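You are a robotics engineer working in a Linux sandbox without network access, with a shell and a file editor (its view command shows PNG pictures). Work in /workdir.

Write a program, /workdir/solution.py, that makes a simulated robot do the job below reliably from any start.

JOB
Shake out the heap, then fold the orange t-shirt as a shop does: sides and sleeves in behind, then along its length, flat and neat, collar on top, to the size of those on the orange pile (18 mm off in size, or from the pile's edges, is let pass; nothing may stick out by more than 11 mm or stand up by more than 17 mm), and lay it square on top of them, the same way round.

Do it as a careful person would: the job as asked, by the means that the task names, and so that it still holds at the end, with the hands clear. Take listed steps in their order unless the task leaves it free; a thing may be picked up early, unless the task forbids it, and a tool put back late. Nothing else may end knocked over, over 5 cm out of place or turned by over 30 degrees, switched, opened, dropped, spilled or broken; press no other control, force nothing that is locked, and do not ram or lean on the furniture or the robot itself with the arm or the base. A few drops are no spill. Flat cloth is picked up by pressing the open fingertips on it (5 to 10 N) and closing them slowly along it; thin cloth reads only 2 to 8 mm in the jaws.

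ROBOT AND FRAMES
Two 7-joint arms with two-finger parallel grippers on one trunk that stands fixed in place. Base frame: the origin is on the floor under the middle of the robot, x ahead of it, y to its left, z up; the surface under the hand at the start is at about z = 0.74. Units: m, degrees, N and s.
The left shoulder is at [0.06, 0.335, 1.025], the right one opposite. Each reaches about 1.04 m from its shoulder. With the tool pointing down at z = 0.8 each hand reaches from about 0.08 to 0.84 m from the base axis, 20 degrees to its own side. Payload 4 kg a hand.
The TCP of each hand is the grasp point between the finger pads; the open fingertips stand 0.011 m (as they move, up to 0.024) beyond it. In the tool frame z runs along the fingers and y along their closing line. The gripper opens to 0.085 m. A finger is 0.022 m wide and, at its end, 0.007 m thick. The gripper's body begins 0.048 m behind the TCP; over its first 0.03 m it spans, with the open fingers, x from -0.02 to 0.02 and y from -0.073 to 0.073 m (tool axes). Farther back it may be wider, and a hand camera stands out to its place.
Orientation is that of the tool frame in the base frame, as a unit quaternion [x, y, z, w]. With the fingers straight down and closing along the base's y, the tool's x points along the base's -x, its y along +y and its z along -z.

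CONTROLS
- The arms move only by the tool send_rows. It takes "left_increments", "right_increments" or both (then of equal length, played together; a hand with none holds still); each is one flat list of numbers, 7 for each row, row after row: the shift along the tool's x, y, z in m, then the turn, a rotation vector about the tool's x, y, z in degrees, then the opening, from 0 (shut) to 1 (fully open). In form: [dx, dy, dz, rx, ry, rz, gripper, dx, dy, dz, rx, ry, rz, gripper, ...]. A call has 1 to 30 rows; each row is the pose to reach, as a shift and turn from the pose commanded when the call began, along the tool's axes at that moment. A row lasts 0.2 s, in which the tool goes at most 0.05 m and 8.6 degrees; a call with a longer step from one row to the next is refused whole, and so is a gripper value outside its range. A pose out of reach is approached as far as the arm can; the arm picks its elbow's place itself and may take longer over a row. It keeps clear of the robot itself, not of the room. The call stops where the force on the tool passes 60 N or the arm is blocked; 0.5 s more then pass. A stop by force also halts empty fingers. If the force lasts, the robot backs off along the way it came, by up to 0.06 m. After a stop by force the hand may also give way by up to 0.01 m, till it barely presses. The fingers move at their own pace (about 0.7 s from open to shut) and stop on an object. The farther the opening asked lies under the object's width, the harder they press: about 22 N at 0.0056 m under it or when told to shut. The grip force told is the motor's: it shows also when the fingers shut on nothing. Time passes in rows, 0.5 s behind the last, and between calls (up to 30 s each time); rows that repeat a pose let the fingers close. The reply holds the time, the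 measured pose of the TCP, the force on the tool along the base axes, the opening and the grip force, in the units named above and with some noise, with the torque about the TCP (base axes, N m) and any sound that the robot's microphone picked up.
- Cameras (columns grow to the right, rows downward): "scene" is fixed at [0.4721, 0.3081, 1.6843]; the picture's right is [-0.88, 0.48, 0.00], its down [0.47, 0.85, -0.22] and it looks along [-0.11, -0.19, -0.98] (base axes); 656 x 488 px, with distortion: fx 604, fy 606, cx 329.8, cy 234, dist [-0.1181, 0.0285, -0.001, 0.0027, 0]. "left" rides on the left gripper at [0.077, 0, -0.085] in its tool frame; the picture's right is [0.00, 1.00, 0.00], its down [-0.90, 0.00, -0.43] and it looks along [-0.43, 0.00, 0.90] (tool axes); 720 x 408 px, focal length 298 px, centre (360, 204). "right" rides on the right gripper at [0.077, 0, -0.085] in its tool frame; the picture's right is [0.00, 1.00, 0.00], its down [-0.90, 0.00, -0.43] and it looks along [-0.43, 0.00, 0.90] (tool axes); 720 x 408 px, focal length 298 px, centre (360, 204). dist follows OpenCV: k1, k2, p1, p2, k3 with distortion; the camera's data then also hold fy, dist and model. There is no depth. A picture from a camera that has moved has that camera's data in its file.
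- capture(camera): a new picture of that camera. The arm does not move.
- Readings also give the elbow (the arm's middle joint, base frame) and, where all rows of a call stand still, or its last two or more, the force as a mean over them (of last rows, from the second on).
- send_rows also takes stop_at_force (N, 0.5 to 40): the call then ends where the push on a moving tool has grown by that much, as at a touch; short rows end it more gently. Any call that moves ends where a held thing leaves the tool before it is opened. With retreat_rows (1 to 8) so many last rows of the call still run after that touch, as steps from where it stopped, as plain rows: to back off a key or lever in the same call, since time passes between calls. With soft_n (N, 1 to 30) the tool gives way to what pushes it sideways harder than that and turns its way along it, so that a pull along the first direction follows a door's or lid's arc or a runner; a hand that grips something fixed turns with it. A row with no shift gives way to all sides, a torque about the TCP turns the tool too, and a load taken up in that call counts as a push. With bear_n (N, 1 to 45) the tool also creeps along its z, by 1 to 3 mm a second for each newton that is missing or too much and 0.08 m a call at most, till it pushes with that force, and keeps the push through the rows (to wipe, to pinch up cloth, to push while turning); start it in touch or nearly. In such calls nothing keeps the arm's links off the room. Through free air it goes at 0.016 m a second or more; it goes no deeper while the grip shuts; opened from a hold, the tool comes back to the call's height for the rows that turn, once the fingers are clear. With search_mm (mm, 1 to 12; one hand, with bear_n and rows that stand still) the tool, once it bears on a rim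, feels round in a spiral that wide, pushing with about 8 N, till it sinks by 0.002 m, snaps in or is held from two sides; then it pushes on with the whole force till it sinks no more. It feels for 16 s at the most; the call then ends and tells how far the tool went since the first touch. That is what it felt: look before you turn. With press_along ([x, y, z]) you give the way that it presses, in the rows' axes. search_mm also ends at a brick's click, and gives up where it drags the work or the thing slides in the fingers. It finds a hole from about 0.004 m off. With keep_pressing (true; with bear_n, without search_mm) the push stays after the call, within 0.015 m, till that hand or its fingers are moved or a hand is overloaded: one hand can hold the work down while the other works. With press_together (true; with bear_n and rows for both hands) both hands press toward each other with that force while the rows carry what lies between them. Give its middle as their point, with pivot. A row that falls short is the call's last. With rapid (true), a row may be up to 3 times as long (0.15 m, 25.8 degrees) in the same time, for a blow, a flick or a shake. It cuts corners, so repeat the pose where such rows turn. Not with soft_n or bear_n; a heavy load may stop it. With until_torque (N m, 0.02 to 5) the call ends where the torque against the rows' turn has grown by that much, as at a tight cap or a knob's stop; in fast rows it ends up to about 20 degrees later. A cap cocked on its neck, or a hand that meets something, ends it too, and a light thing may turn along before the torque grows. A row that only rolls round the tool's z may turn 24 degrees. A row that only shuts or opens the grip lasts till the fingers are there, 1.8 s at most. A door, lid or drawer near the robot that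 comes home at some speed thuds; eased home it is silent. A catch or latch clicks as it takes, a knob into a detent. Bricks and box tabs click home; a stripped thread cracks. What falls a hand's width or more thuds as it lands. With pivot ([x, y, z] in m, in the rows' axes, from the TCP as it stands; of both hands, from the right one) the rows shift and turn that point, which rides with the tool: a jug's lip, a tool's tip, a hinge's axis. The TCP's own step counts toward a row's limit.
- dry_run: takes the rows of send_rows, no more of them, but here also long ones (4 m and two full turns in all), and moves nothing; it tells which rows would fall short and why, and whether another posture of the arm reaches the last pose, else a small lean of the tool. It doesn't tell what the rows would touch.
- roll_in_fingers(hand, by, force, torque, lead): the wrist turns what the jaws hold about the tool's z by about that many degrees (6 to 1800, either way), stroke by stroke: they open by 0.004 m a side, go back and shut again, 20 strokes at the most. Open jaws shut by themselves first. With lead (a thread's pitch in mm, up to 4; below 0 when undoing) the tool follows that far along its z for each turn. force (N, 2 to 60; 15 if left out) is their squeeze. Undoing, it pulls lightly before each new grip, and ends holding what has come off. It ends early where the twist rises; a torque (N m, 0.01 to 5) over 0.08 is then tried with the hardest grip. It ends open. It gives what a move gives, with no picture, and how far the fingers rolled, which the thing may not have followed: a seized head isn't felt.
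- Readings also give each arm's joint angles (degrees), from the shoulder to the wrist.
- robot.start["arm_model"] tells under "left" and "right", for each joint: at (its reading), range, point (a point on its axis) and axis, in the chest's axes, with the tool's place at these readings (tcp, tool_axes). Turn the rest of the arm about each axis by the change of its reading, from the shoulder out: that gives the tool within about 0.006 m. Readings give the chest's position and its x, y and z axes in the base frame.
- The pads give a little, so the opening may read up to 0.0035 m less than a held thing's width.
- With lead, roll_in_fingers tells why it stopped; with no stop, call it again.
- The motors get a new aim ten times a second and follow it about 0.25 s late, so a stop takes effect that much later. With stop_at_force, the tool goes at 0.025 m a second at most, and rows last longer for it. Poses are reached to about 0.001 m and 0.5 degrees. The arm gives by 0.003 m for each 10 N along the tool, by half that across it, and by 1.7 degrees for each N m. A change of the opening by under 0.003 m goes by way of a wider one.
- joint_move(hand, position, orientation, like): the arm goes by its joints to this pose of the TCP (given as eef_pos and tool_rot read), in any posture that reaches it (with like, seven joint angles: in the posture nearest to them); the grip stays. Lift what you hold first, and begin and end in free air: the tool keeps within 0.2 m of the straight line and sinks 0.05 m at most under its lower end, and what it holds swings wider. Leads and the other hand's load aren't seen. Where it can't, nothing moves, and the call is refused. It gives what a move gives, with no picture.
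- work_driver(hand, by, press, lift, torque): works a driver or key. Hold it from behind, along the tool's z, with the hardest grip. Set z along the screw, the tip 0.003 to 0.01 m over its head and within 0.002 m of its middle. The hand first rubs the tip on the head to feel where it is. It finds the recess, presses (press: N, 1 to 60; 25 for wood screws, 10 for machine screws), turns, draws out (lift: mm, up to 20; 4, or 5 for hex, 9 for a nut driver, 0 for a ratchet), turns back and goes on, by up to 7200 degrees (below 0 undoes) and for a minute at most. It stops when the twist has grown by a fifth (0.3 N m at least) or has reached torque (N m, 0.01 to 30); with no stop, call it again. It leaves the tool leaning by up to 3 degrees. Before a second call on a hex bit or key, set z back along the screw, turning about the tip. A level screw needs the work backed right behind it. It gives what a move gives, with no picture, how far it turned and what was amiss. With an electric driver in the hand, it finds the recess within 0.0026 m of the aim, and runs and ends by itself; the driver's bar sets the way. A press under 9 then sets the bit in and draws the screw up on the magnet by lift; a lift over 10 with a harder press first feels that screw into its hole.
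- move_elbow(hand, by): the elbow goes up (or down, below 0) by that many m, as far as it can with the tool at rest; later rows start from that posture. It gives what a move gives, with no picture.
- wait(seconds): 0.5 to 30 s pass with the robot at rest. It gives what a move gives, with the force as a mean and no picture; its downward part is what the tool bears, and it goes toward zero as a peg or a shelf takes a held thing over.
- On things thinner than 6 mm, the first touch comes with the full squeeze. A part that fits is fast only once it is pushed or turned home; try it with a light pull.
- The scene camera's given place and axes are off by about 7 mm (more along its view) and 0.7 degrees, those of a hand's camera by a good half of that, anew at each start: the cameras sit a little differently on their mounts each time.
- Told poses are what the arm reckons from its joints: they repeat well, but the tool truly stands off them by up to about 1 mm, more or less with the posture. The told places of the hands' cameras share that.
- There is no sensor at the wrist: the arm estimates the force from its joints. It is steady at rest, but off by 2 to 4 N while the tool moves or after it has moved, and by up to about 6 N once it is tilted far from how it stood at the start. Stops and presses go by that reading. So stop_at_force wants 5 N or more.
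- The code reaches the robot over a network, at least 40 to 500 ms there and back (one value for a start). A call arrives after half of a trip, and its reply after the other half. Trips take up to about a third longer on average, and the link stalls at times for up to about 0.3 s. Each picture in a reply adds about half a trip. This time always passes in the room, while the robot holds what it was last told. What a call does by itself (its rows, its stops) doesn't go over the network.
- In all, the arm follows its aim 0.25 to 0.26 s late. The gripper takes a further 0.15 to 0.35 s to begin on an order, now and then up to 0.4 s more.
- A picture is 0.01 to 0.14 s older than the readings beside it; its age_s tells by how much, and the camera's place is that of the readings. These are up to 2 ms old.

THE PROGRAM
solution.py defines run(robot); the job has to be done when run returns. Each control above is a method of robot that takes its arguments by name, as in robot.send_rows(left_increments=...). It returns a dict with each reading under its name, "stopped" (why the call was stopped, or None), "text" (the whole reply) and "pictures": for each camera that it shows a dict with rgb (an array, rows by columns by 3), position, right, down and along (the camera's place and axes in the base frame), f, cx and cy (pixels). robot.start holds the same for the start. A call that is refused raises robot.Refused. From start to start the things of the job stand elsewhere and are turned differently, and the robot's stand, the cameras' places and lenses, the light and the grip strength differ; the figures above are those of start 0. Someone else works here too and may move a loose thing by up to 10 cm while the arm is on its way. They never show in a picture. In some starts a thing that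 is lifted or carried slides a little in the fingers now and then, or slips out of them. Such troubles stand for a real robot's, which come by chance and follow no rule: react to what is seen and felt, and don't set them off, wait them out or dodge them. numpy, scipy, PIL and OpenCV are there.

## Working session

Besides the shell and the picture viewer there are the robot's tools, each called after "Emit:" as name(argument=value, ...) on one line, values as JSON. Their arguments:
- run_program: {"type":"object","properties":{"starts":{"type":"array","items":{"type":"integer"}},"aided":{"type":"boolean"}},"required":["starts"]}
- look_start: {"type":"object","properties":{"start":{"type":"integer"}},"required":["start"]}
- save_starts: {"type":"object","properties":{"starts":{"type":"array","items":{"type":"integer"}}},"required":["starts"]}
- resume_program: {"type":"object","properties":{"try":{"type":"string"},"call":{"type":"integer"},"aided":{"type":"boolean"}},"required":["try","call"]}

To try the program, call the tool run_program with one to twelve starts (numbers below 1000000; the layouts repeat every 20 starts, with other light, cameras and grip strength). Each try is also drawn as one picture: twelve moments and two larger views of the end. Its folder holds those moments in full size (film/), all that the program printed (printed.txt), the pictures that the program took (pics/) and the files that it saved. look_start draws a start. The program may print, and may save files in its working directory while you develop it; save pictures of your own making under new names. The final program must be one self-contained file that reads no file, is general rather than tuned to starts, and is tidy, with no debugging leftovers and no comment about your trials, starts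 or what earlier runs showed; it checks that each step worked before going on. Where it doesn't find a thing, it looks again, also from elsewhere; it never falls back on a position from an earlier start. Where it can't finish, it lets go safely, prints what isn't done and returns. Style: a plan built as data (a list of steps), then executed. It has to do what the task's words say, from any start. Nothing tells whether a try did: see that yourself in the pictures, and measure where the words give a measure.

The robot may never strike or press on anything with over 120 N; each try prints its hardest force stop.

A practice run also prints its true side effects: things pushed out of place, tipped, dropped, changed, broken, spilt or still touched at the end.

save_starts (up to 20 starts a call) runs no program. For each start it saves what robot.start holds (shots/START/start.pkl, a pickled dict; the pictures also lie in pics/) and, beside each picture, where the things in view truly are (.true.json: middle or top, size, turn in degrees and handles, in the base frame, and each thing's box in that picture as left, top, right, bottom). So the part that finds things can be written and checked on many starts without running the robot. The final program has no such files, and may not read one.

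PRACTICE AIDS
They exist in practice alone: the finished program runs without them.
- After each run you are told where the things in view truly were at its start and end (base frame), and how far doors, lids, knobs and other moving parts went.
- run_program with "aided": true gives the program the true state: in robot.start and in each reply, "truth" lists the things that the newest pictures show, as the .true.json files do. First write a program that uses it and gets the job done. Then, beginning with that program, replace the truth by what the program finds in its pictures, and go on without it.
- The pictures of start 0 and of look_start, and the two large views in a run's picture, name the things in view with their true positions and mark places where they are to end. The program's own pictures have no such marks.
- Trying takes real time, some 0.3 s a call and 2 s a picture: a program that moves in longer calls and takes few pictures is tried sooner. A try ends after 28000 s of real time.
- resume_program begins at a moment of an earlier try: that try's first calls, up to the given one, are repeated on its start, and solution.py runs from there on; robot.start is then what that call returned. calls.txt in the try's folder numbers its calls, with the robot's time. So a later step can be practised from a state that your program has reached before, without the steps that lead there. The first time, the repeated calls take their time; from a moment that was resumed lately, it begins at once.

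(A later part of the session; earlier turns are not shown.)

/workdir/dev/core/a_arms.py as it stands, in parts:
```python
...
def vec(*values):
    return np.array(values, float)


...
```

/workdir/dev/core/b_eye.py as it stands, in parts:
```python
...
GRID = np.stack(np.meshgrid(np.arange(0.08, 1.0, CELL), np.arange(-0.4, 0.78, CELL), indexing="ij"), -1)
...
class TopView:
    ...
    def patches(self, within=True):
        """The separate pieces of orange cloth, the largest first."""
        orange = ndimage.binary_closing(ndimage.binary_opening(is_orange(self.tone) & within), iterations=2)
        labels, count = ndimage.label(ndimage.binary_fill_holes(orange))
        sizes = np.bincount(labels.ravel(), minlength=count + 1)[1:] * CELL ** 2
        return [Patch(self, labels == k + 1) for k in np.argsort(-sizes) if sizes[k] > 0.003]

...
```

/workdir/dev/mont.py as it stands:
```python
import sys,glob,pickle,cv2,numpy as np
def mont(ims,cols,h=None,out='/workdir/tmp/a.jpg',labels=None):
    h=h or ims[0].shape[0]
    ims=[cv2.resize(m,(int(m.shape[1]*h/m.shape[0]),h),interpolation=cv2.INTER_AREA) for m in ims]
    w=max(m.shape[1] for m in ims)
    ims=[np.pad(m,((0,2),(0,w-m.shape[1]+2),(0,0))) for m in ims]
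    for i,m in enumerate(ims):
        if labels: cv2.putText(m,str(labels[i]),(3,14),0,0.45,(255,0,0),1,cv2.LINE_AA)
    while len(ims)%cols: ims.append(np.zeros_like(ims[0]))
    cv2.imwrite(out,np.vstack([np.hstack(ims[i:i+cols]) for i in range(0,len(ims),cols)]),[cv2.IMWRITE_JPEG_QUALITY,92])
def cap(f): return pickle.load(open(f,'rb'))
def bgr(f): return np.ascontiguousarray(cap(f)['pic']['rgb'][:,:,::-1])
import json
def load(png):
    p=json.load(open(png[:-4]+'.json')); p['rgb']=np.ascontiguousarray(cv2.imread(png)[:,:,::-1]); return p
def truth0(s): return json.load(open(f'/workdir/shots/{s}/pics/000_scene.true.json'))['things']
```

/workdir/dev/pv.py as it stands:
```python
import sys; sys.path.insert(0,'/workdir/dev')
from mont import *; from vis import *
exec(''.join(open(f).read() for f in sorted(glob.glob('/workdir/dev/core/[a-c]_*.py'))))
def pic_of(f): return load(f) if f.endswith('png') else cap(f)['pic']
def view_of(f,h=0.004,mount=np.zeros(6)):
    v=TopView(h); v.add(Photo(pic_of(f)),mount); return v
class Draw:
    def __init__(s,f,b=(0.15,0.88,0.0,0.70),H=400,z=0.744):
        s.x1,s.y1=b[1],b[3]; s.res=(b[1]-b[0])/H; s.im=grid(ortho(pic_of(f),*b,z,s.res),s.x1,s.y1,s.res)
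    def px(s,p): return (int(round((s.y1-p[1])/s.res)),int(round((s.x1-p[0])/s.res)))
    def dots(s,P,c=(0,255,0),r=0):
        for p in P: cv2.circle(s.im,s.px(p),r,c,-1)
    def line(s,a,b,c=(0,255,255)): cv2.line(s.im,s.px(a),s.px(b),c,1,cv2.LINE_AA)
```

Emit:
run_program(starts=[0,1,13,14,18,19,10,15], aided=true)

```text
start 0: the program ran to its end; ended at 116 s after 49 calls; force stops 0; side effects: none; picture: runs/017_start0/film.png
truly, at the start (base frame, m): orange t-shirt middle [0.486, 0.308, 0.776], its own corners (two of the hem, then the upper outer ends) [[0.559, 0.304, 0.743], [0.474, 0.287, 0.76], [0.47, 0.409, 0.741], [0.54, 0.231, 0.741]], the middle of its top edge [0.393, 0.356, 0.742], 17% lying open; folded orange t-shirt middle [0.448, -0.059, 0.771], turned -80.0 degrees; folded orange t-shirt middle [0.459, -0.047, 0.75], turned -82.0 degrees
truly, at the end (base frame, m): orange t-shirt middle [0.5, 0.353, 0.744], its own corners (two of the hem, then the upper outer ends) [[0.759, 0.525, 0.751], [0.745, 0.175, 0.742], [0.364, 0.1, 0.745], [0.431, 0.537, 0.751]], the middle of its top edge [0.284, 0.361, 0.742], 94% lying open; folded orange t-shirt middle [0.448, -0.059, 0.771], turned -80.0 degrees; folded orange t-shirt middle [0.459, -0.047, 0.75], turned -82.0 degrees; shirt tub middle [0.689, -0.362, 0.775], turned -1.0 degrees

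start 1: the program ran to its end; ended at 156 s after 65 calls; force stops 1, the hardest at 60 N; side effects: none; picture: runs/017_start1/film.png
truly, at the start (base frame, m): orange t-shirt middle [0.444, 0.322, 0.776], its own corners (two of the hem, then the upper outer ends) [[0.371, 0.326, 0.743], [0.456, 0.343, 0.76], [0.46, 0.221, 0.741], [0.39, 0.399, 0.741]], the middle of its top edge [0.537, 0.274, 0.742], 17% lying open; folded orange t-shirt middle [0.396, -0.075, 0.771], turned -79.0 degrees; folded orange t-shirt middle [0.407, -0.063, 0.75], turned -81.0 degrees
truly, at the end (base frame, m): orange t-shirt middle [0.466, 0.346, 0.745], its own corners (two of the hem, then the upper outer ends) [[0.716, 0.162, 0.742], [0.722, 0.508, 0.75], [0.387, 0.511, 0.741], [0.379, 0.169, 0.741]], the middle of its top edge [0.244, 0.354, 0.742], 93% lying open; shirt tub middle [0.619, -0.357, 0.775], turned 1.0 degrees; folded orange t-shirt middle [0.397, -0.077, 0.771], turned -78.0 degrees; folded orange t-shirt middle [0.408, -0.065, 0.75], turned -81.0 degrees

start 13: the program ran to its end; ended at 170 s after 60 calls; force stops 0; side effects: none; picture: runs/017_start13/film.png
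truly, at the start (base frame, m): orange t-shirt middle [0.494, 0.322, 0.776], its own corners (two of the hem, then the upper outer ends) [[0.421, 0.326, 0.743], [0.506, 0.344, 0.76], [0.509, 0.221, 0.741], [0.44, 0.399, 0.741]], the middle of its top edge [0.587, 0.275, 0.742], 17% lying open; folded orange t-shirt middle [0.463, -0.072, 0.771], turned -73.0 degrees; folded orange t-shirt middle [0.473, -0.059, 0.75], turned -76.0 degrees
truly, at the end (base frame, m): orange t-shirt middle [0.515, 0.353, 0.745], its own corners (two of the hem, then the upper outer ends) [[0.766, 0.17, 0.742], [0.773, 0.512, 0.752], [0.434, 0.539, 0.745], [0.445, 0.178, 0.741]], the middle of its top edge [0.291, 0.358, 0.742], 91% lying open; folded orange t-shirt middle [0.463, -0.072, 0.771], turned -73.0 degrees; shirt tub middle [0.665, -0.358, 0.775], turned 2.0 degrees; folded orange t-shirt middle [0.473, -0.059, 0.75], turned -76.0 degrees

start 14: the program ran to its end; ended at 174 s after 73 calls; force stops 0; side effects: none; picture: runs/017_start14/film.png
truly, at the start (base frame, m): orange t-shirt middle [0.536, 0.258, 0.776], its own corners (two of the hem, then the upper outer ends) [[0.609, 0.254, 0.743], [0.524, 0.237, 0.76], [0.52, 0.359, 0.741], [0.59, 0.181, 0.741]], the middle of its top edge [0.443, 0.306, 0.742], 17% lying open; pink wiping cloth middle [0.676, 0.708, 0.766], its own corners [[0.71, 0.62, 0.754], [0.699, 0.691, 0.745], [0.641, 0.831, 0.786], [0.714, 0.649, 0.777]], 24% lying open; grey school sock middle [0.496, 0.764, 0.748], its own corners (two of the hem, then the upper outer ends) [[0.531, 0.905, 0.749], [0.43, 0.77, 0.749], [0.506, 0.612, 0.75], [0.555, 0.64, 0.751]], the middle of its top edge [0.501, 0.792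, 0.745], 100% lying open; sock tray middle [0.45, 0.763, 0.746], turned -90.0 degrees; grey school sock middle [0.412, 0.764, 0.748], its own corners (two of the hem, then the upper outer ends) [[0.447, 0.905, 0.749], [0.346, 0.77, 0.749], [0.422, 0.612, 0.75], [0.471, 0.64, 0.751]], the middle of its top edge [0.417, 0.792, 0.745], 100% lying open; folded orange t-shirt middle [0.543, -0.087, 0.771], turned -84.0 degrees; washing tray middle [0.695, 0.763, 0.757], turned -90.0 degrees; folded orange t-shirt middle [0.555, -0.078, 0.75], turned -86.0 degrees; blue wiping cloth middle [0.695, 0.85, 0.762], its own corners [[0.739, 0.833, 0.745], [0.683, 0.759, 0.746], [0.68, 0.888, 0.775], [0.753, 0.936, 0.757]], 24% lying open
truly, at the end (base frame, m): orange t-shirt middle [0.566, 0.31, 0.745], its own corners (two of the hem, then the upper outer ends) [[0.804, 0.144, 0.742], [0.825, 0.464, 0.748], [0.48, 0.495, 0.741], [0.469, 0.13, 0.749]], the middle of its top edge [0.346, 0.318, 0.742], 89% lying open; folded orange t-shirt middle [0.543, -0.087, 0.771], turned -84.0 degrees; folded orange t-shirt middle [0.555, -0.078, 0.75], turned -86.0 degrees; shirt tub middle [0.749, -0.408, 0.775], turned -1.0 degrees

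start 18: the program ran to its end; ended at 375 s after 145 calls; force stops 2, the hardest at 60 N; side effects: none; picture: runs/017_start18/film.png
truly, at the start (base frame, m): orange t-shirt middle [0.444, 0.322, 0.776], its own corners (two of the hem, then the upper outer ends) [[0.371, 0.326, 0.743], [0.456, 0.344, 0.76], [0.459, 0.221, 0.741], [0.39, 0.399, 0.741]], the middle of its top edge [0.537, 0.274, 0.742], 17% lying open; folded orange t-shirt middle [0.402, -0.089, 0.771], turned -81.0 degrees; folded orange t-shirt middle [0.413, -0.077, 0.75], turned -84.0 degrees
truly, at the end (base frame, m): orange t-shirt middle [0.472, 0.305, 0.746], its own corners (two of the hem, then the upper outer ends) [[0.725, 0.145, 0.752], [0.723, 0.469, 0.744], [0.383, 0.467, 0.741], [0.398, 0.139, 0.743]], the middle of its top edge [0.25, 0.302, 0.742], 90% lying open; folded orange t-shirt middle [0.405, -0.095, 0.771], turned -79.0 degrees; shirt tub middle [0.638, -0.357, 0.775], turned -2.0 degrees; folded orange t-shirt middle [0.416, -0.083, 0.75], turned -81.0 degrees

start 19: the program ran to its end; ended at 184 s after 73 calls; force stops 1, the hardest at 60 N; side effects: none; picture: runs/017_start19/film.png
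truly, at the start (base frame, m): orange t-shirt middle [0.436, 0.308, 0.776], its own corners (two of the hem, then the upper outer ends) [[0.509, 0.304, 0.743], [0.424, 0.287, 0.76], [0.42, 0.409, 0.741], [0.49, 0.231, 0.741]], the middle of its top edge [0.343, 0.356, 0.742], 17% lying open; folded orange t-shirt middle [0.436, -0.069, 0.771], turned -80.0 degrees; folded orange t-shirt middle [0.447, -0.057, 0.75], turned -83.0 degrees
truly, at the end (base frame, m): orange t-shirt middle [0.468, 0.334, 0.745], its own corners (two of the hem, then the upper outer ends) [[0.718, 0.155, 0.742], [0.723, 0.496, 0.75], [0.395, 0.521, 0.741], [0.345, 0.191, 0.741]], the middle of its top edge [0.247, 0.336, 0.742], 91% lying open; shirt tub middle [0.606, -0.358, 0.775], turned -2.0 degrees; folded orange t-shirt middle [0.436, -0.069, 0.771], turned -80.0 degrees; folded orange t-shirt middle [0.447, -0.057, 0.75], turned -83.0 degrees

start 10: the program ran to its end; ended at 286 s after 113 calls; force stops 1, the hardest at 60 N; side effects: none; picture: runs/017_start10/film.png
truly, at the start (base frame, m): orange t-shirt middle [0.436, 0.308, 0.776], its own corners (two of the hem, then the upper outer ends) [[0.509, 0.304, 0.743], [0.424, 0.287, 0.76], [0.42, 0.409, 0.741], [0.49, 0.231, 0.741]], the middle of its top edge [0.343, 0.356, 0.742], 17% lying open; folded orange t-shirt middle [0.421, -0.026, 0.771], turned -70.0 degrees; folded orange t-shirt middle [0.43, -0.014, 0.75], turned -73.0 degrees; grey school sock middle [0.396, 0.814, 0.748], its own corners (two of the hem, then the upper outer ends) [[0.431, 0.955, 0.749], [0.33, 0.82, 0.749], [0.406, 0.662, 0.75], [0.455, 0.69, 0.751]], the middle of its top edge [0.401, 0.842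, 0.745], 100% lying open; pink wiping cloth middle [0.576, 0.758, 0.766], its own corners [[0.61, 0.67, 0.754], [0.599, 0.741, 0.745], [0.541, 0.881, 0.786], [0.614, 0.699, 0.777]], 24% lying open; sock tray middle [0.35, 0.813, 0.746], turned -90.0 degrees; grey school sock middle [0.312, 0.814, 0.748], its own corners (two of the hem, then the upper outer ends) [[0.347, 0.955, 0.749], [0.246, 0.82, 0.749], [0.322, 0.662, 0.75], [0.371, 0.69, 0.751]], the middle of its top edge [0.317, 0.842, 0.745], 100% lying open; washing tray middle [0.595, 0.813, 0.757], turned -90.0 degrees; blue wiping cloth middle [0.595, 0.9, 0.762], its own corners [[0.639, 0.883, 0.745], [0.583, 0.809, 0.746], [0.58, 0.938, 0.775], [0.653, 0.986, 0.757]], 24% lying open
truly, at the end (base frame, m): orange t-shirt middle [0.464, 0.374, 0.744], its own corners (two of the hem, then the upper outer ends) [[0.725, 0.542, 0.743], [0.711, 0.211, 0.751], [0.362, 0.192, 0.741], [0.377, 0.549, 0.741]], the middle of its top edge [0.244, 0.379, 0.742], 93% lying open; shirt tub middle [0.639, -0.359, 0.775], turned -3.0 degrees; folded orange t-shirt middle [0.421, -0.026, 0.771], turned -70.0 degrees; folded orange t-shirt middle [0.43, -0.014, 0.75], turned -73.0 degrees

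start 15: the program ran to its end; ended at 137 s after 61 calls; force stops 0; side effects: none; picture: runs/017_start15/film.png
truly, at the start (base frame, m): orange t-shirt middle [0.436, 0.308, 0.776], its own corners (two of the hem, then the upper outer ends) [[0.509, 0.304, 0.743], [0.424, 0.287, 0.76], [0.42, 0.409, 0.741], [0.49, 0.231, 0.741]], the middle of its top edge [0.343, 0.356, 0.742], 17% lying open; folded orange t-shirt middle [0.394, -0.072, 0.771], turned -79.0 degrees; folded orange t-shirt middle [0.405, -0.059, 0.75], turned -82.0 degrees; pink wiping cloth middle [0.575, 0.759, 0.766], its own corners [[0.61, 0.67, 0.754], [0.599, 0.741, 0.745], [0.541, 0.881, 0.786], [0.613, 0.7, 0.777]], 24% lying open
truly, at the end (base frame, m): orange t-shirt middle [0.466, 0.339, 0.745], its own corners (two of the hem, then the upper outer ends) [[0.721, 0.496, 0.742], [0.712, 0.181, 0.742], [0.374, 0.164, 0.741], [0.376, 0.512, 0.741]], the middle of its top edge [0.247, 0.337, 0.742], 92% lying open; shirt tub middle [0.612, -0.364, 0.775], turned 1.0 degrees; folded orange t-shirt middle [0.394, -0.072, 0.771], turned -79.0 degrees; folded orange t-shirt middle [0.405, -0.059, 0.75], turned -82.0 degrees
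```

```bash
cd /workdir/dev; grep -h -E "TROUBLE|STOP|mount|Error" ../runs/017_start*/log.txt | cut -c1-250; cat > seq.py <<'E'
"""seq.py run 'starts' pattern : ortho montage of the captures whose name matches"""
exec(open('/workdir/dev/pv.py').read())
import re,argparse
ap=argparse.ArgumentParser(); ap.add_argument('run'); ap.add_argument('starts'); ap.add_argument('pat'); ap.add_argument('-c',type=int,default=6); ap.add_argument('-H',type=int,default=260); ap.add_argument('-b',default='0.18,0.86,0.02,0.68'); ap.add_argument('-l',type=int,default=99); ap.add_argument('-z',type=float,default=0.744)
a=ap.parse_args(); ims=[];lab=[]
for s in a.starts.split(','):
    for d in sorted(glob.glob(f'/workdir/runs/{a.run}_start{s}')):
        for f in [f for f in sorted(glob.glob(d+'/cap*.pkl')) if re.search(a.pat,f.split('/')[-1])][-a.l:]:
            ims.append(Draw(f,tuple(map(float,a.b.split(','))),a.H,a.z).im); n=f.split('/')[-1]; lab.append(f.split('/')[-2].replace('_start','s')+' '+n[4:7]+n[12:-4])
mont(ims,min(a.c,len(ims)),None,labels=lab)
E
ls ../runs/017_start1 | tr '\n' ' '; python3 seq.py 017 '*' look -l 1 -c 4 -H 400
```

```text
#20 r173 t49 spread/lay_toward_robot/pull_taut L[0.608, 0.606, 1.254] w3.2 F4 R[0.6, 0.09, 1.254] w4.3 F5 STOP stopped in row 11 (left hand): the force on the tool changed by as much as was asked; the commanded pose now l
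mount [0.001, 0.0033, 0.0074, 0.0131, 0.0034, 0.0016]
#15 r86 t31 _run_module_as_main/shake_out/draw_out L[0.667, 0.146, 1.27] w4.0 F9 STOP stopped in row 4 (left hand): the force on the tool passed its limit at 60 N (the readings are from after the 
#36 r316 t91 spread/lay_toward_robot/pull_taut L[0.557, 0.615, 1.258] w3.6 F3 R[0.555, 0.054, 1.253] w2.8 F4 STOP stopped in row 11 (right hand): the force on the tool changed by as much as was asked; the commanded pose now 
mount [0.0017, -0.0017, 0.0032, 0.001, 0.0059, -0.0068]
#19 r189 t49 _run_module_as_main/shake_out/draw_out L[0.666, 0.185, 1.27] w4.8 F3 STOP stopped in row 4 (left hand): the force on the tool passed its limit at 60 N (the readings are from after the 
#39 r454 t107 spread/lay_toward_robot/pull_taut L[0.56, 0.64, 1.256] w3.2 F5 R[0.556, 0.098, 1.255] w2.4 F5 STOP stopped in row 11 (left hand): the force on the tool changed by as much as was asked; the commanded pose now l
TROUBLE the right hand has no cloth in it
#90 r791 t234 spread/lay_toward_robot/pull_taut L[0.562, 0.64, 1.255] w3.6 F3 R[0.557, 0.096, 1.254] w3.2 F4 STOP stopped in row 11 (right hand): the force on the tool changed by as much as was asked; the commanded pose now 
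mount [0.0021, -0.0002, 0.0013, 0.0014, 0.005, -0.0017]
#30 r354 t92 spread/lay_toward_robot/pull_taut L[0.613, 0.608, 1.253] w3.8 F5 R[0.609, 0.076, 1.254] w3.5 F4 STOP stopped in row 11 (left hand): the force on the tool changed by as much as was asked; the commanded pose now l
mount [0.0002, -0.0066, -0.0009, 0.0019, 0.001, 0.0036]
#44 r405 t111 spread/lay_toward_robot/pull_taut L[0.658, 0.543, 1.252] w3.2 F6 R[0.655, 0.075, 1.247] w3.5 F4 STOP stopped in row 10 (right hand): the force on the tool changed by as much as was asked; the commanded pose now 
mount [0.0006, 0.0042, 0.0065, 0.0053, 0.004, -0.0109]
#32 r321 t76 spread/lay_toward_robot/pull_taut L[0.572, 0.579, 1.257] w3.0 F5 R[0.568, 0.084, 1.253] w2.7 F5 STOP stopped in row 10 (left hand): the force on the tool changed by as much as was asked; the commanded pose now l
mount [-0.0045, 0.002, 0.0024, -0.001, -0.0016, -0.0042]
TROUBLE the right hand has no cloth in it
#49 r460 t134 spread/lay_toward_robot/pull_taut L[0.567, 0.56, 1.258] w3.3 F4 R[0.565, 0.062, 1.254] w3.5 F3 STOP stopped in row 9 (right hand): the force on the tool changed by as much as was asked; the commanded pose now l
#61 r560 t165 spread/lay_toward_robot/pull_taut L[0.569, 0.567, 1.257] w2.4 F3 R[0.564, 0.058, 1.258] w3.5 F5 STOP stopped in row 10 (left hand): the force on the tool changed by as much as was asked; the commanded pose now l
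#73 r658 t197 spread/lay_toward_robot/pull_taut L[0.57, 0.555, 1.257] w3.3 F4 R[0.563, 0.069, 1.256] w4.4 F4 STOP stopped in row 11 (left hand): the force on the tool changed by as much as was asked; the commanded pose now l
#95 r833 t253 _run_module_as_main/shake_out/draw_out L[0.67, 0.128, 1.276] w2.0 F4 STOP stopped in row 4 (left hand): the force on the tool passed its limit at 60 N (the readings are from after the 
#96 r838 t255 _run_module_as_main/shake_out/draw_out L[0.68, 0.116, 1.268] w2.0 F2 STOP stopped in row 4 (left hand): the force on the tool passed its limit at 60 N (the readings are from after the 
#104 r904 t278 spread/lay_toward_robot/pull_taut L[0.57, 0.585, 1.258] w3.3 F3 R[0.568, 0.04, 1.255] w1.5 F4 STOP stopped in row 11 (left hand): the force on the tool changed by as much as was asked; the commanded pose now l
#116 r984 t312 spread/lay_toward_robot/pull_taut L[0.57, 0.58, 1.256] w2.9 F4 R[0.565, 0.041, 1.255] w3.3 F4 STOP stopped in row 11 (left hand): the force on the tool changed by as much as was asked; the commanded pose now l
mount [-0.0043, 0.0044, 0.0063, 0.0086, -0.0065, -0.0102]
#19 r183 t51 _run_module_as_main/shake_out/draw_out L[0.67, 0.146, 1.273] w3.4 F2 STOP stopped in row 4 (left hand): the force on the tool passed its limit at 60 N (the readings are from after the 
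#44 r450 t120 spread/lay_toward_robot/pull_taut L[0.57, 0.586, 1.259] w3.4 F4 R[0.569, 0.071, 1.253] w3.4 F6 STOP stopped in row 11 (left hand): the force on the tool changed by as much as was asked; the commanded pose now l
mount [-0.0009, -0.0023, -0.0087, -0.0039, 0.0016, -0.0011]
calls.txt cap_001_left_survey.pkl cap_002_left_find_pile.pkl cap_003_left_find_pile.pkl cap_004_left_find_pile.pkl cap_005_left_look.pkl cap_006_left_look.pkl cap_007_left_look.pkl cap_008_left_look.pkl cap_009_left_look.pkl cap_010_left_look.pkl cap_011_left_calibrate.pkl cap_012_left_calibrate.pkl cap_013_left_calibrate.pkl cap_014_left_look.pkl cap_015_left_look.pkl cap_016_left_look.pkl cap_017_left_look.pkl film film.png log.txt pics printed.txt solution.py 
```

View /workdir/tmp/a.jpg

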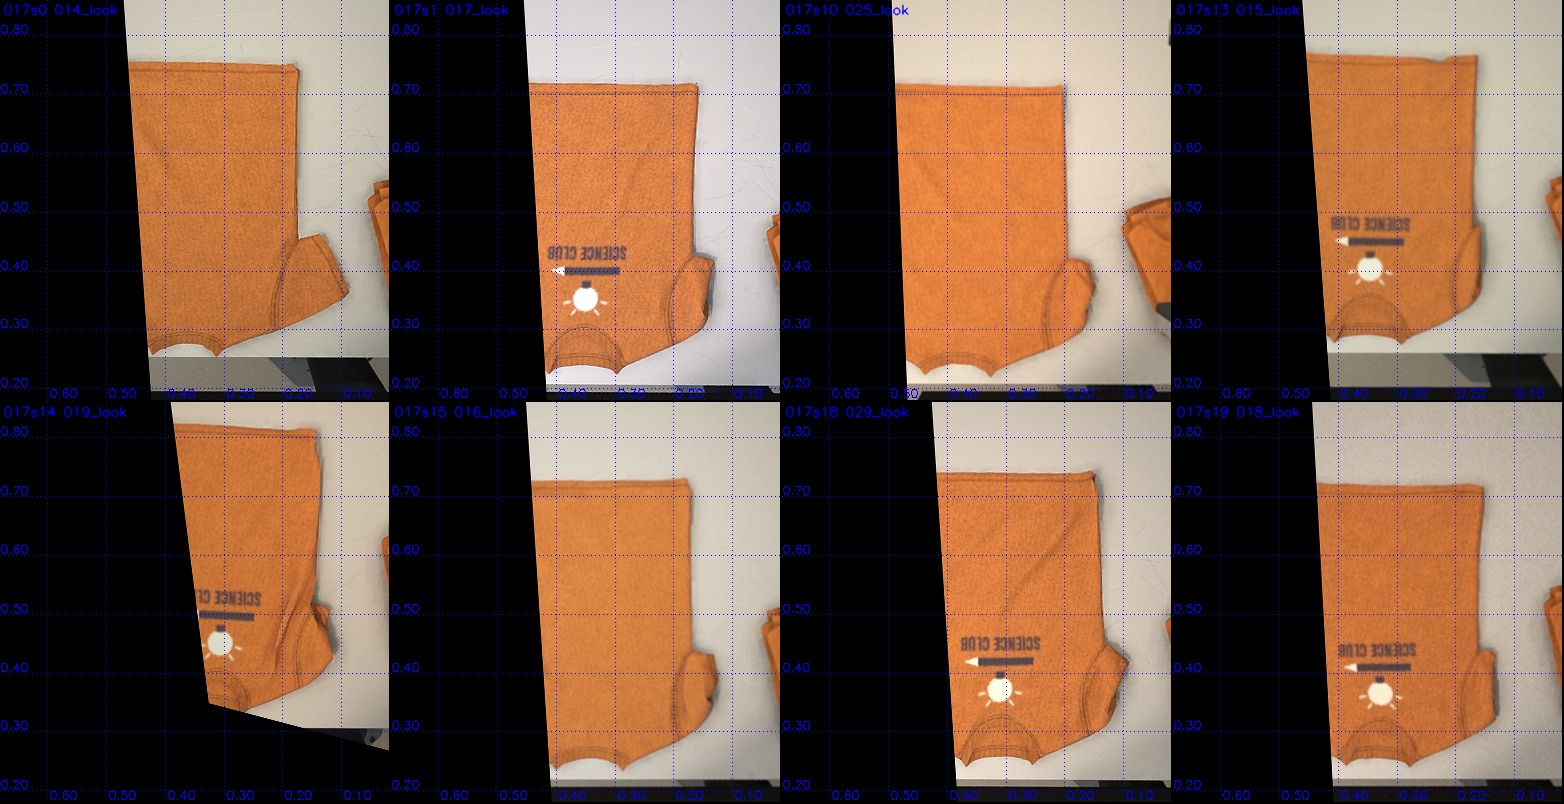

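```bash
cd /workdir/dev; cat > /tmp/v.py <<'E'
exec(open('/workdir/dev/pv.py').read())
ims=[];lab=[]
for s in (0,1,10,13,14,15,18,19):
    fs=sorted(glob.glob(f'/workdir/runs/017_start{s}/cap*')); k=max(i for i,f in enumerate(fs) if 'calibrate' in f)
    for f in (fs[k+1],):
        p=view_of(f).patches(GRID[...,1]>0.07)[0]; d=Draw(f,(.2,.8,.02,.66),300); d.dots(p.out_of_sight,(0,0,255)); d.dots(p.lettering,(255,255,0))
        ims.append(d.im); lab.append(f'{s} {len(p.lettering)} {len(p.out_of_sight)}')
for s in (0,1,10,13,14,15,18,19):
    fs=sorted(glob.glob(f'/workdir/runs/017_start{s}/cap*')); f=fs[-2]
    p=view_of(f).patches(GRID[...,1]>0.07)[0]; d=Draw(f,(.2,.84,.02,.66),300); d.dots(p.out_of_sight,(0,0,255)); d.dots(p.lettering,(255,255,0))
    ims.append(d.im); lab.append(f'{s} {len(p.lettering)} {len(p.out_of_sight)}')
mont(ims,4,None,labels=lab)
E
python3 /tmp/v.py
```

```text
(no output)
```

View /workdir/tmp/a.jpg

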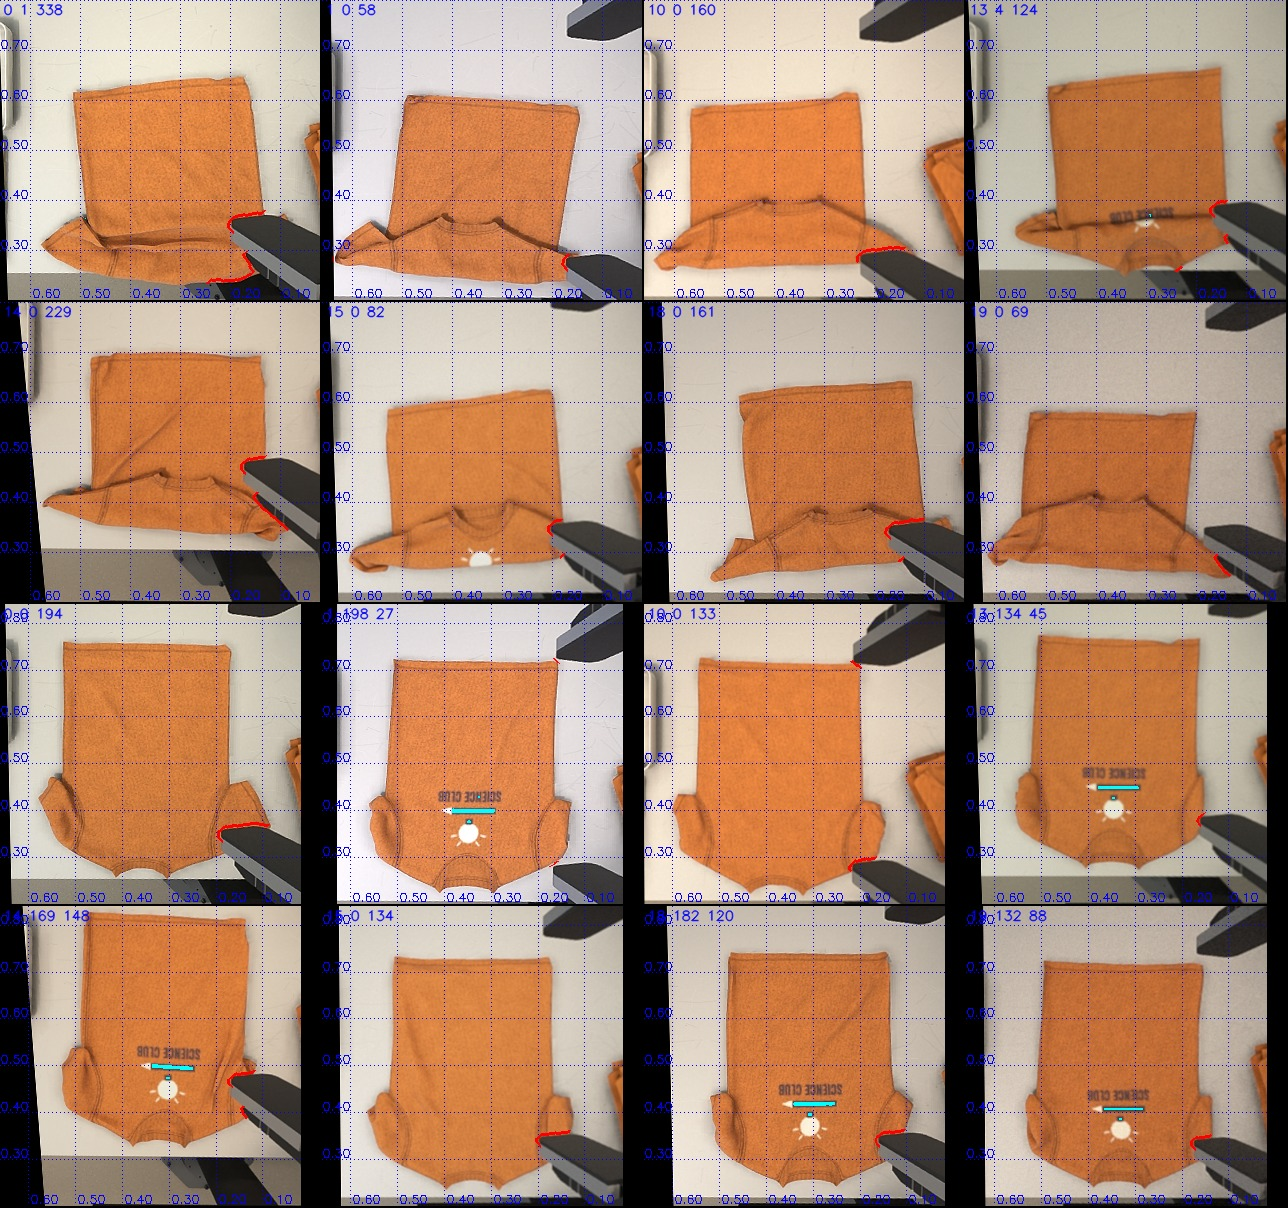

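```bash
cd /workdir/dev; cat > /tmp/v.py <<'E'
exec(open('/workdir/dev/pv.py').read())
import re
ims=[];lab=[]
for s in (18,10):
    L=open(f'/workdir/runs/017_start{s}/log.txt').read().split('\n'); prev=''
    for i,l in enumerate(L):
        m=re.match(r'#(\d+) cap (\d+) left \S*look',l)
        if m and ' cap ' not in L[i-2]:
            f=glob.glob(f'/workdir/runs/017_start{s}/cap_{int(m[2]):03d}*')[0]; d=Draw(f,(.18,.8,.0,.66),230)
            for l2 in L[i+1:i+8]:
                if '/nip' in l2:
                    for q in re.findall(r'\[([-\d.]+), ([-\d.]+), ',l2): d.dots([vec(*map(float,q))],(0,255,0),3)
                    break
            ims.append(d.im); lab.append(f'{s} #{m[1]}')
mont(ims,7,None,labels=lab)
E
python3 /tmp/v.py; grep -B3 TROUBLE ../runs/017_start1[08]/log.txt | cut -c20-200; ls ../runs/017_start15/film
```

```text
/log.txt-#57 cap 14 left _run_module_as_main/lay_flat/look open 0.67 top 0.767
/log.txt-#58 r531 t145 _run_module_as_main/lay_flat/nip L[0.578, 0.572, 0.772] w38.4 F2 R[0.618, 0.233, 0.777] w38.8 F3 
/log.txt-#59 r542 t148 _run_module_as_main/lay_flat/nip L[0.581, 0.554, 0.766] w2.7 F8 R[0.623, 0.255, 0.766] w0.0 F8 
/log.txt:TROUBLE the right hand has no cloth in it

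/log.txt-#19 cap 6 left _run_module_as_main/shake_out/look open 0.32 top 0.791
/log.txt-#20 r141 t53 shake_out/spread/nip L[0.361, 0.519, 0.771] w38.5 F2 R[0.668, 0.167, 0.777] w38.1 F1 
/log.txt-#21 r161 t56 shake_out/spread/nip L[0.37, 0.502, 0.767] w3.5 F8 R[0.663, 0.188, 0.768] w0.9 F6 
/log.txt:TROUBLE the right hand has no cloth in it
00_0s.png
01_15s.png
02_29s.png
03_35s.png
04_48s.png
05_62s.png
06_74s.png
07_86s.png
08_97s.png
09_106s.png
10_127s.png
11_137s.png
```

View /workdir/tmp/a.jpg

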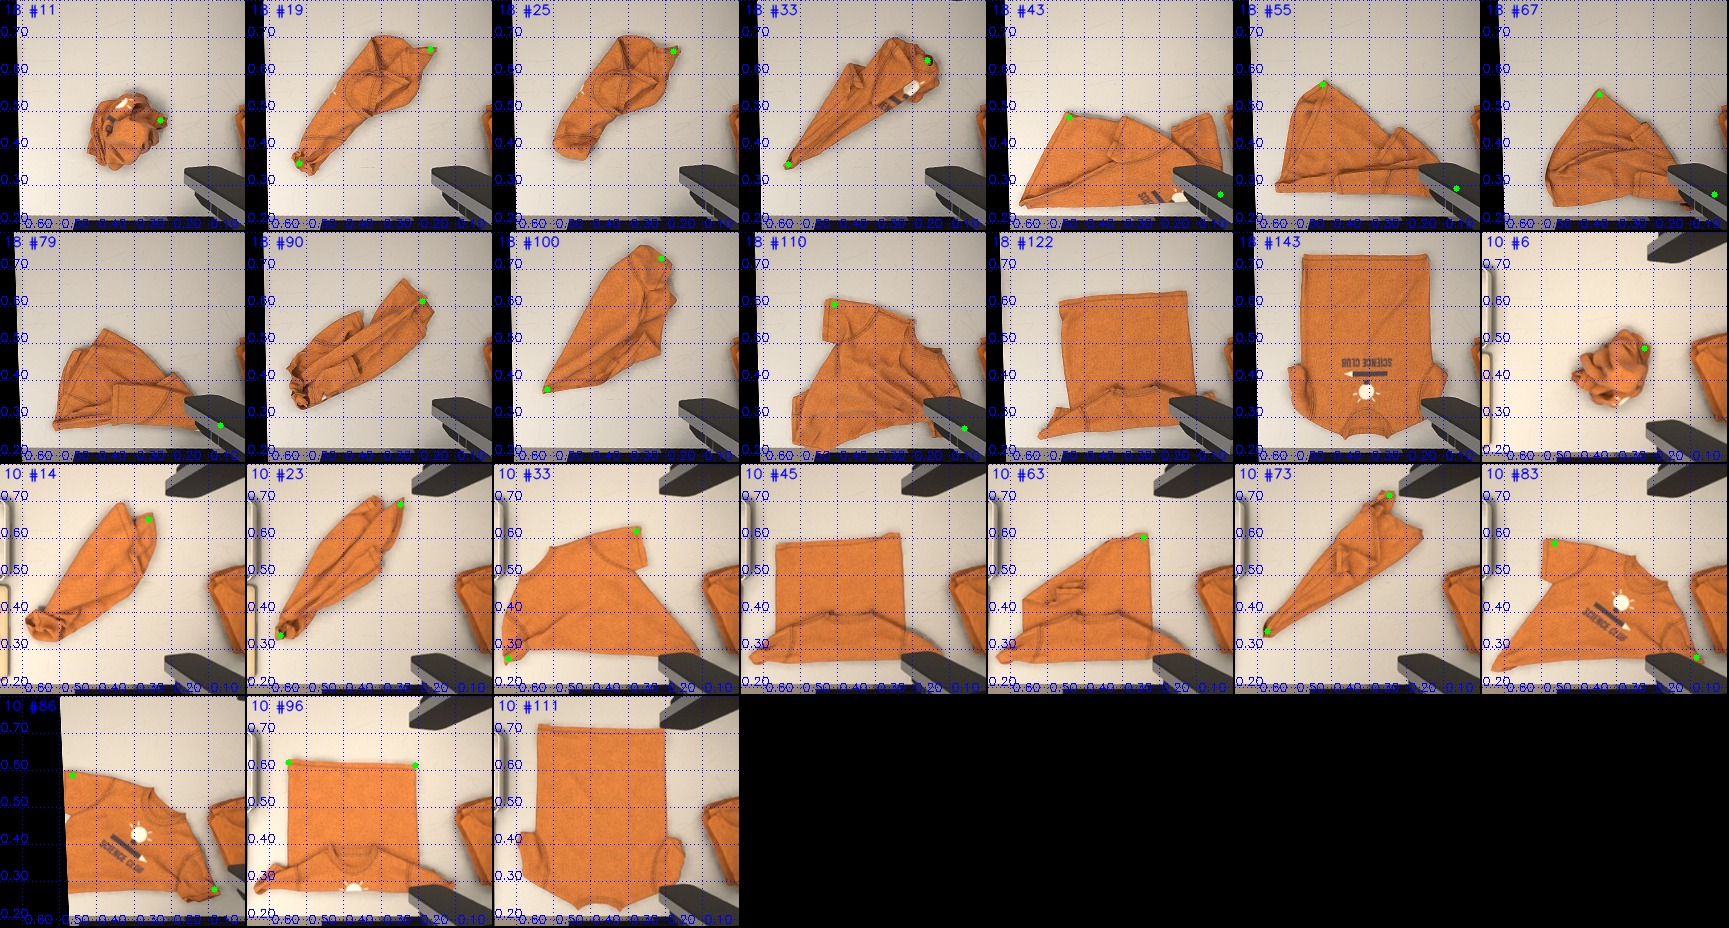

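```bash
cd /workdir/dev; cat > /tmp/v.py <<'E'
exec(open('/workdir/dev/pv.py').read())
ims=[];lab=[]
for s in (0,1,13,15,18,19):
    fs=sorted(glob.glob(f'/workdir/runs/017_start{s}/cap*'))
    t=[t for t in cap(fs[-1])['truth'] if t['name']=='orange t-shirt'][0]; c=t['neck']
    for f,sg in ((fs[-2],1),(fs[-1],-1)):
        d=Draw(f,(c[0]+.02,c[0]+.24,c[1]+sg*.18-.09,c[1]+sg*.18+.09),300); d.dots([p[:2] for p in t['own_corners']],(0,255,0),2); ims.append(d.im); lab.append(f"{s} top {t['top_z']}")
for s in (0,1,13,15,18,19):
    f=sorted(glob.glob(f'/workdir/runs/017_start{s}/film/*'))[-2]; ims.append(cv2.resize(cv2.imread(f),(245,300))); lab.append(f[-11:])
mont(ims,6,None,labels=lab)
E
python3 /tmp/v.py
```

```text
(no output)
```

View /workdir/tmp/a.jpg

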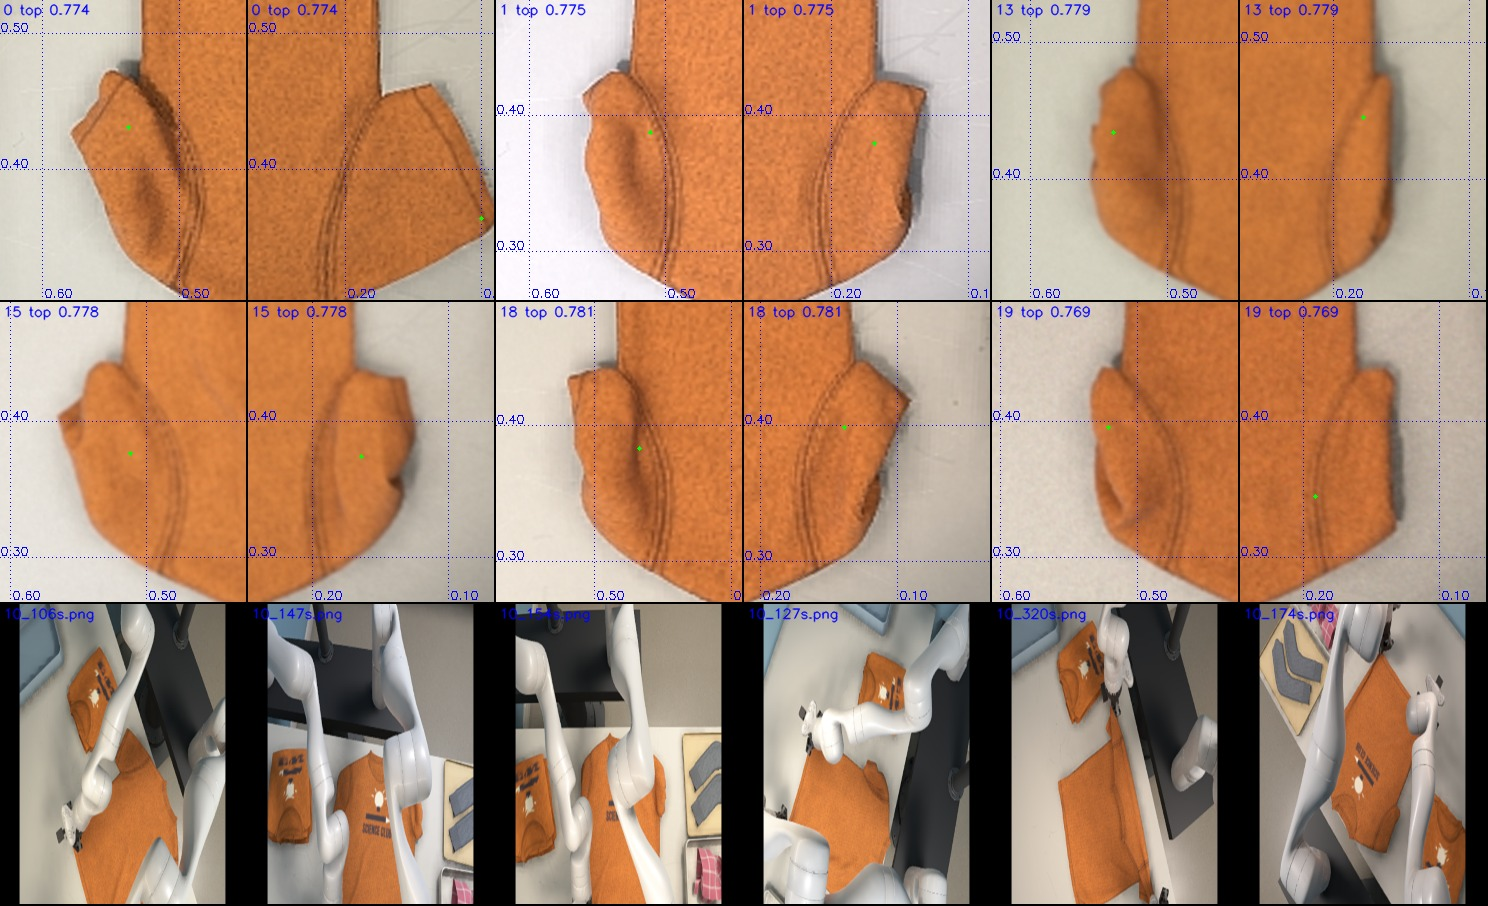

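```bash
cd /workdir/dev; ls ../runs/010_start0 ../runs/013_start0 | tr '\n' ' '; python3 seq.py '01[03]' 0 'left_s' -c 4 -H 400; grep -n "lane\|mount" ../runs/017_start15/log.txt; tail -22 ../runs/017_start15/log.txt | cut -c1-170
```

```text
../runs/010_start0: calls.txt cap_001_scene_.pkl cap_002_left_s.pkl cap_003_left_s.pkl film film.png log.txt pics printed.txt solution.py  ../runs/013_start0: calls.txt cap_001_left_over.pkl cap_002_left_off.pkl cap_003_left_over.pkl cap_004_left_off.pkl cap_005_left_s.pkl cap_006_left_lover.pkl cap_007_left_l.pkl cap_008_left_side.pkl film film.png log.txt pics printed.txt solution.py 7:lane Frame(origin=array([0.218, 0.336]), along=array([1., 0.])) 0.600000000000001 Frame(origin=array([ 0.39962166, -0.07672978]), along=array([0.98639372, 0.1644002 ])) [0.2331451  0.21111541]
63:mount [-0.0045, 0.002, 0.0024, -0.001, -0.0016, -0.0042]
#41 r384 t93 _run_module_as_main/lay_flat/calibrate L[0.667, 0.335, 1.201] w85.1 F2 R[0.472, -0.284, 1.015] w38.4 F2 
#42 cap 10 left _run_module_as_main/lay_flat/calibrate open 0.67 top 0.769
#43 r387 t97 _run_module_as_main/lay_flat/calibrate L[0.496, 0.338, 1.037] w85.1 F1 R[0.472, -0.284, 1.015] w38.4 F3 
#44 cap 11 left _run_module_as_main/lay_flat/calibrate open 0.67 top 0.769
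#45 r390 t100 _run_module_as_main/lay_flat/calibrate L[0.525, 0.342, 1.196] w85.1 F2 R[0.472, -0.284, 1.015] w38.4 F2 
#46 cap 12 left _run_module_as_main/lay_flat/calibrate open 0.67 top 0.769
#47 r394 t106 _run_module_as_main/lay_flat/look L[0.523, 0.344, 1.197] w85.1 F2 R[0.472, -0.284, 1.015] w38.4 F2 
#48 cap 13 left _run_module_as_main/lay_flat/look open 0.67 top 0.769
#49 r395 t107 _run_module_as_main/lay_flat/look L[0.538, 0.178, 1.2] w85.1 F2 R[0.472, -0.284, 1.015] w38.4 F2 
#50 cap 14 left _run_module_as_main/lay_flat/look open 0.67 top 0.769
#51 r401 t111 _run_module_as_main/lay_flat/nip L[0.571, 0.524, 0.773] w38.0 F1 R[0.617, 0.199, 0.776] w38.4 F1 
#52 r417 t114 _run_module_as_main/lay_flat/nip L[0.574, 0.506, 0.766] w2.7 F9 R[0.619, 0.22, 0.766] w2.3 F9 
#53 r433 t118 _run_module_as_main/lay_flat L[0.51, 0.478, 1.314] w2.7 F2 R[0.508, 0.178, 1.311] w2.3 F3 
#54 r442 t120 _run_module_as_main/lay_flat/shake L[0.511, 0.478, 1.314] w2.7 F1 R[0.508, 0.178, 1.31] w2.3 F3 
#55 r479 t127 _run_module_as_main/lay_flat L[0.685, 0.478, 0.776] w2.7 F2 R[0.682, 0.192, 0.779] w2.3 F3 
#56 r484 t128 _run_module_as_main/lay_flat L[0.719, 0.478, 0.766] w2.7 F4 R[0.712, 0.193, 0.766] w2.3 F4 
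#57 r493 t130 _run_module_as_main/lay_flat/release L[0.72, 0.509, 0.851] w38.4 F2 R[0.709, 0.161, 0.854] w38.4 F1 
#58 r496 t134 _run_module_as_main/lay_flat/look L[0.521, 0.341, 1.193] w84.7 F1 R[0.472, -0.281, 1.006] w38.4 F2 
#59 cap 15 left _run_module_as_main/lay_flat/look open 0.92 top 0.778
#60 r498 t136 _run_module_as_main/lay_flat/look L[0.533, 0.176, 1.198] w84.7 F2 R[0.472, -0.281, 1.006] w38.4 F2 
#61 cap 16 left _run_module_as_main/lay_flat/look open 0.92 top 0.778
mount [-0.0045, 0.002, 0.0024, -0.001, -0.0016, -0.0042]
```

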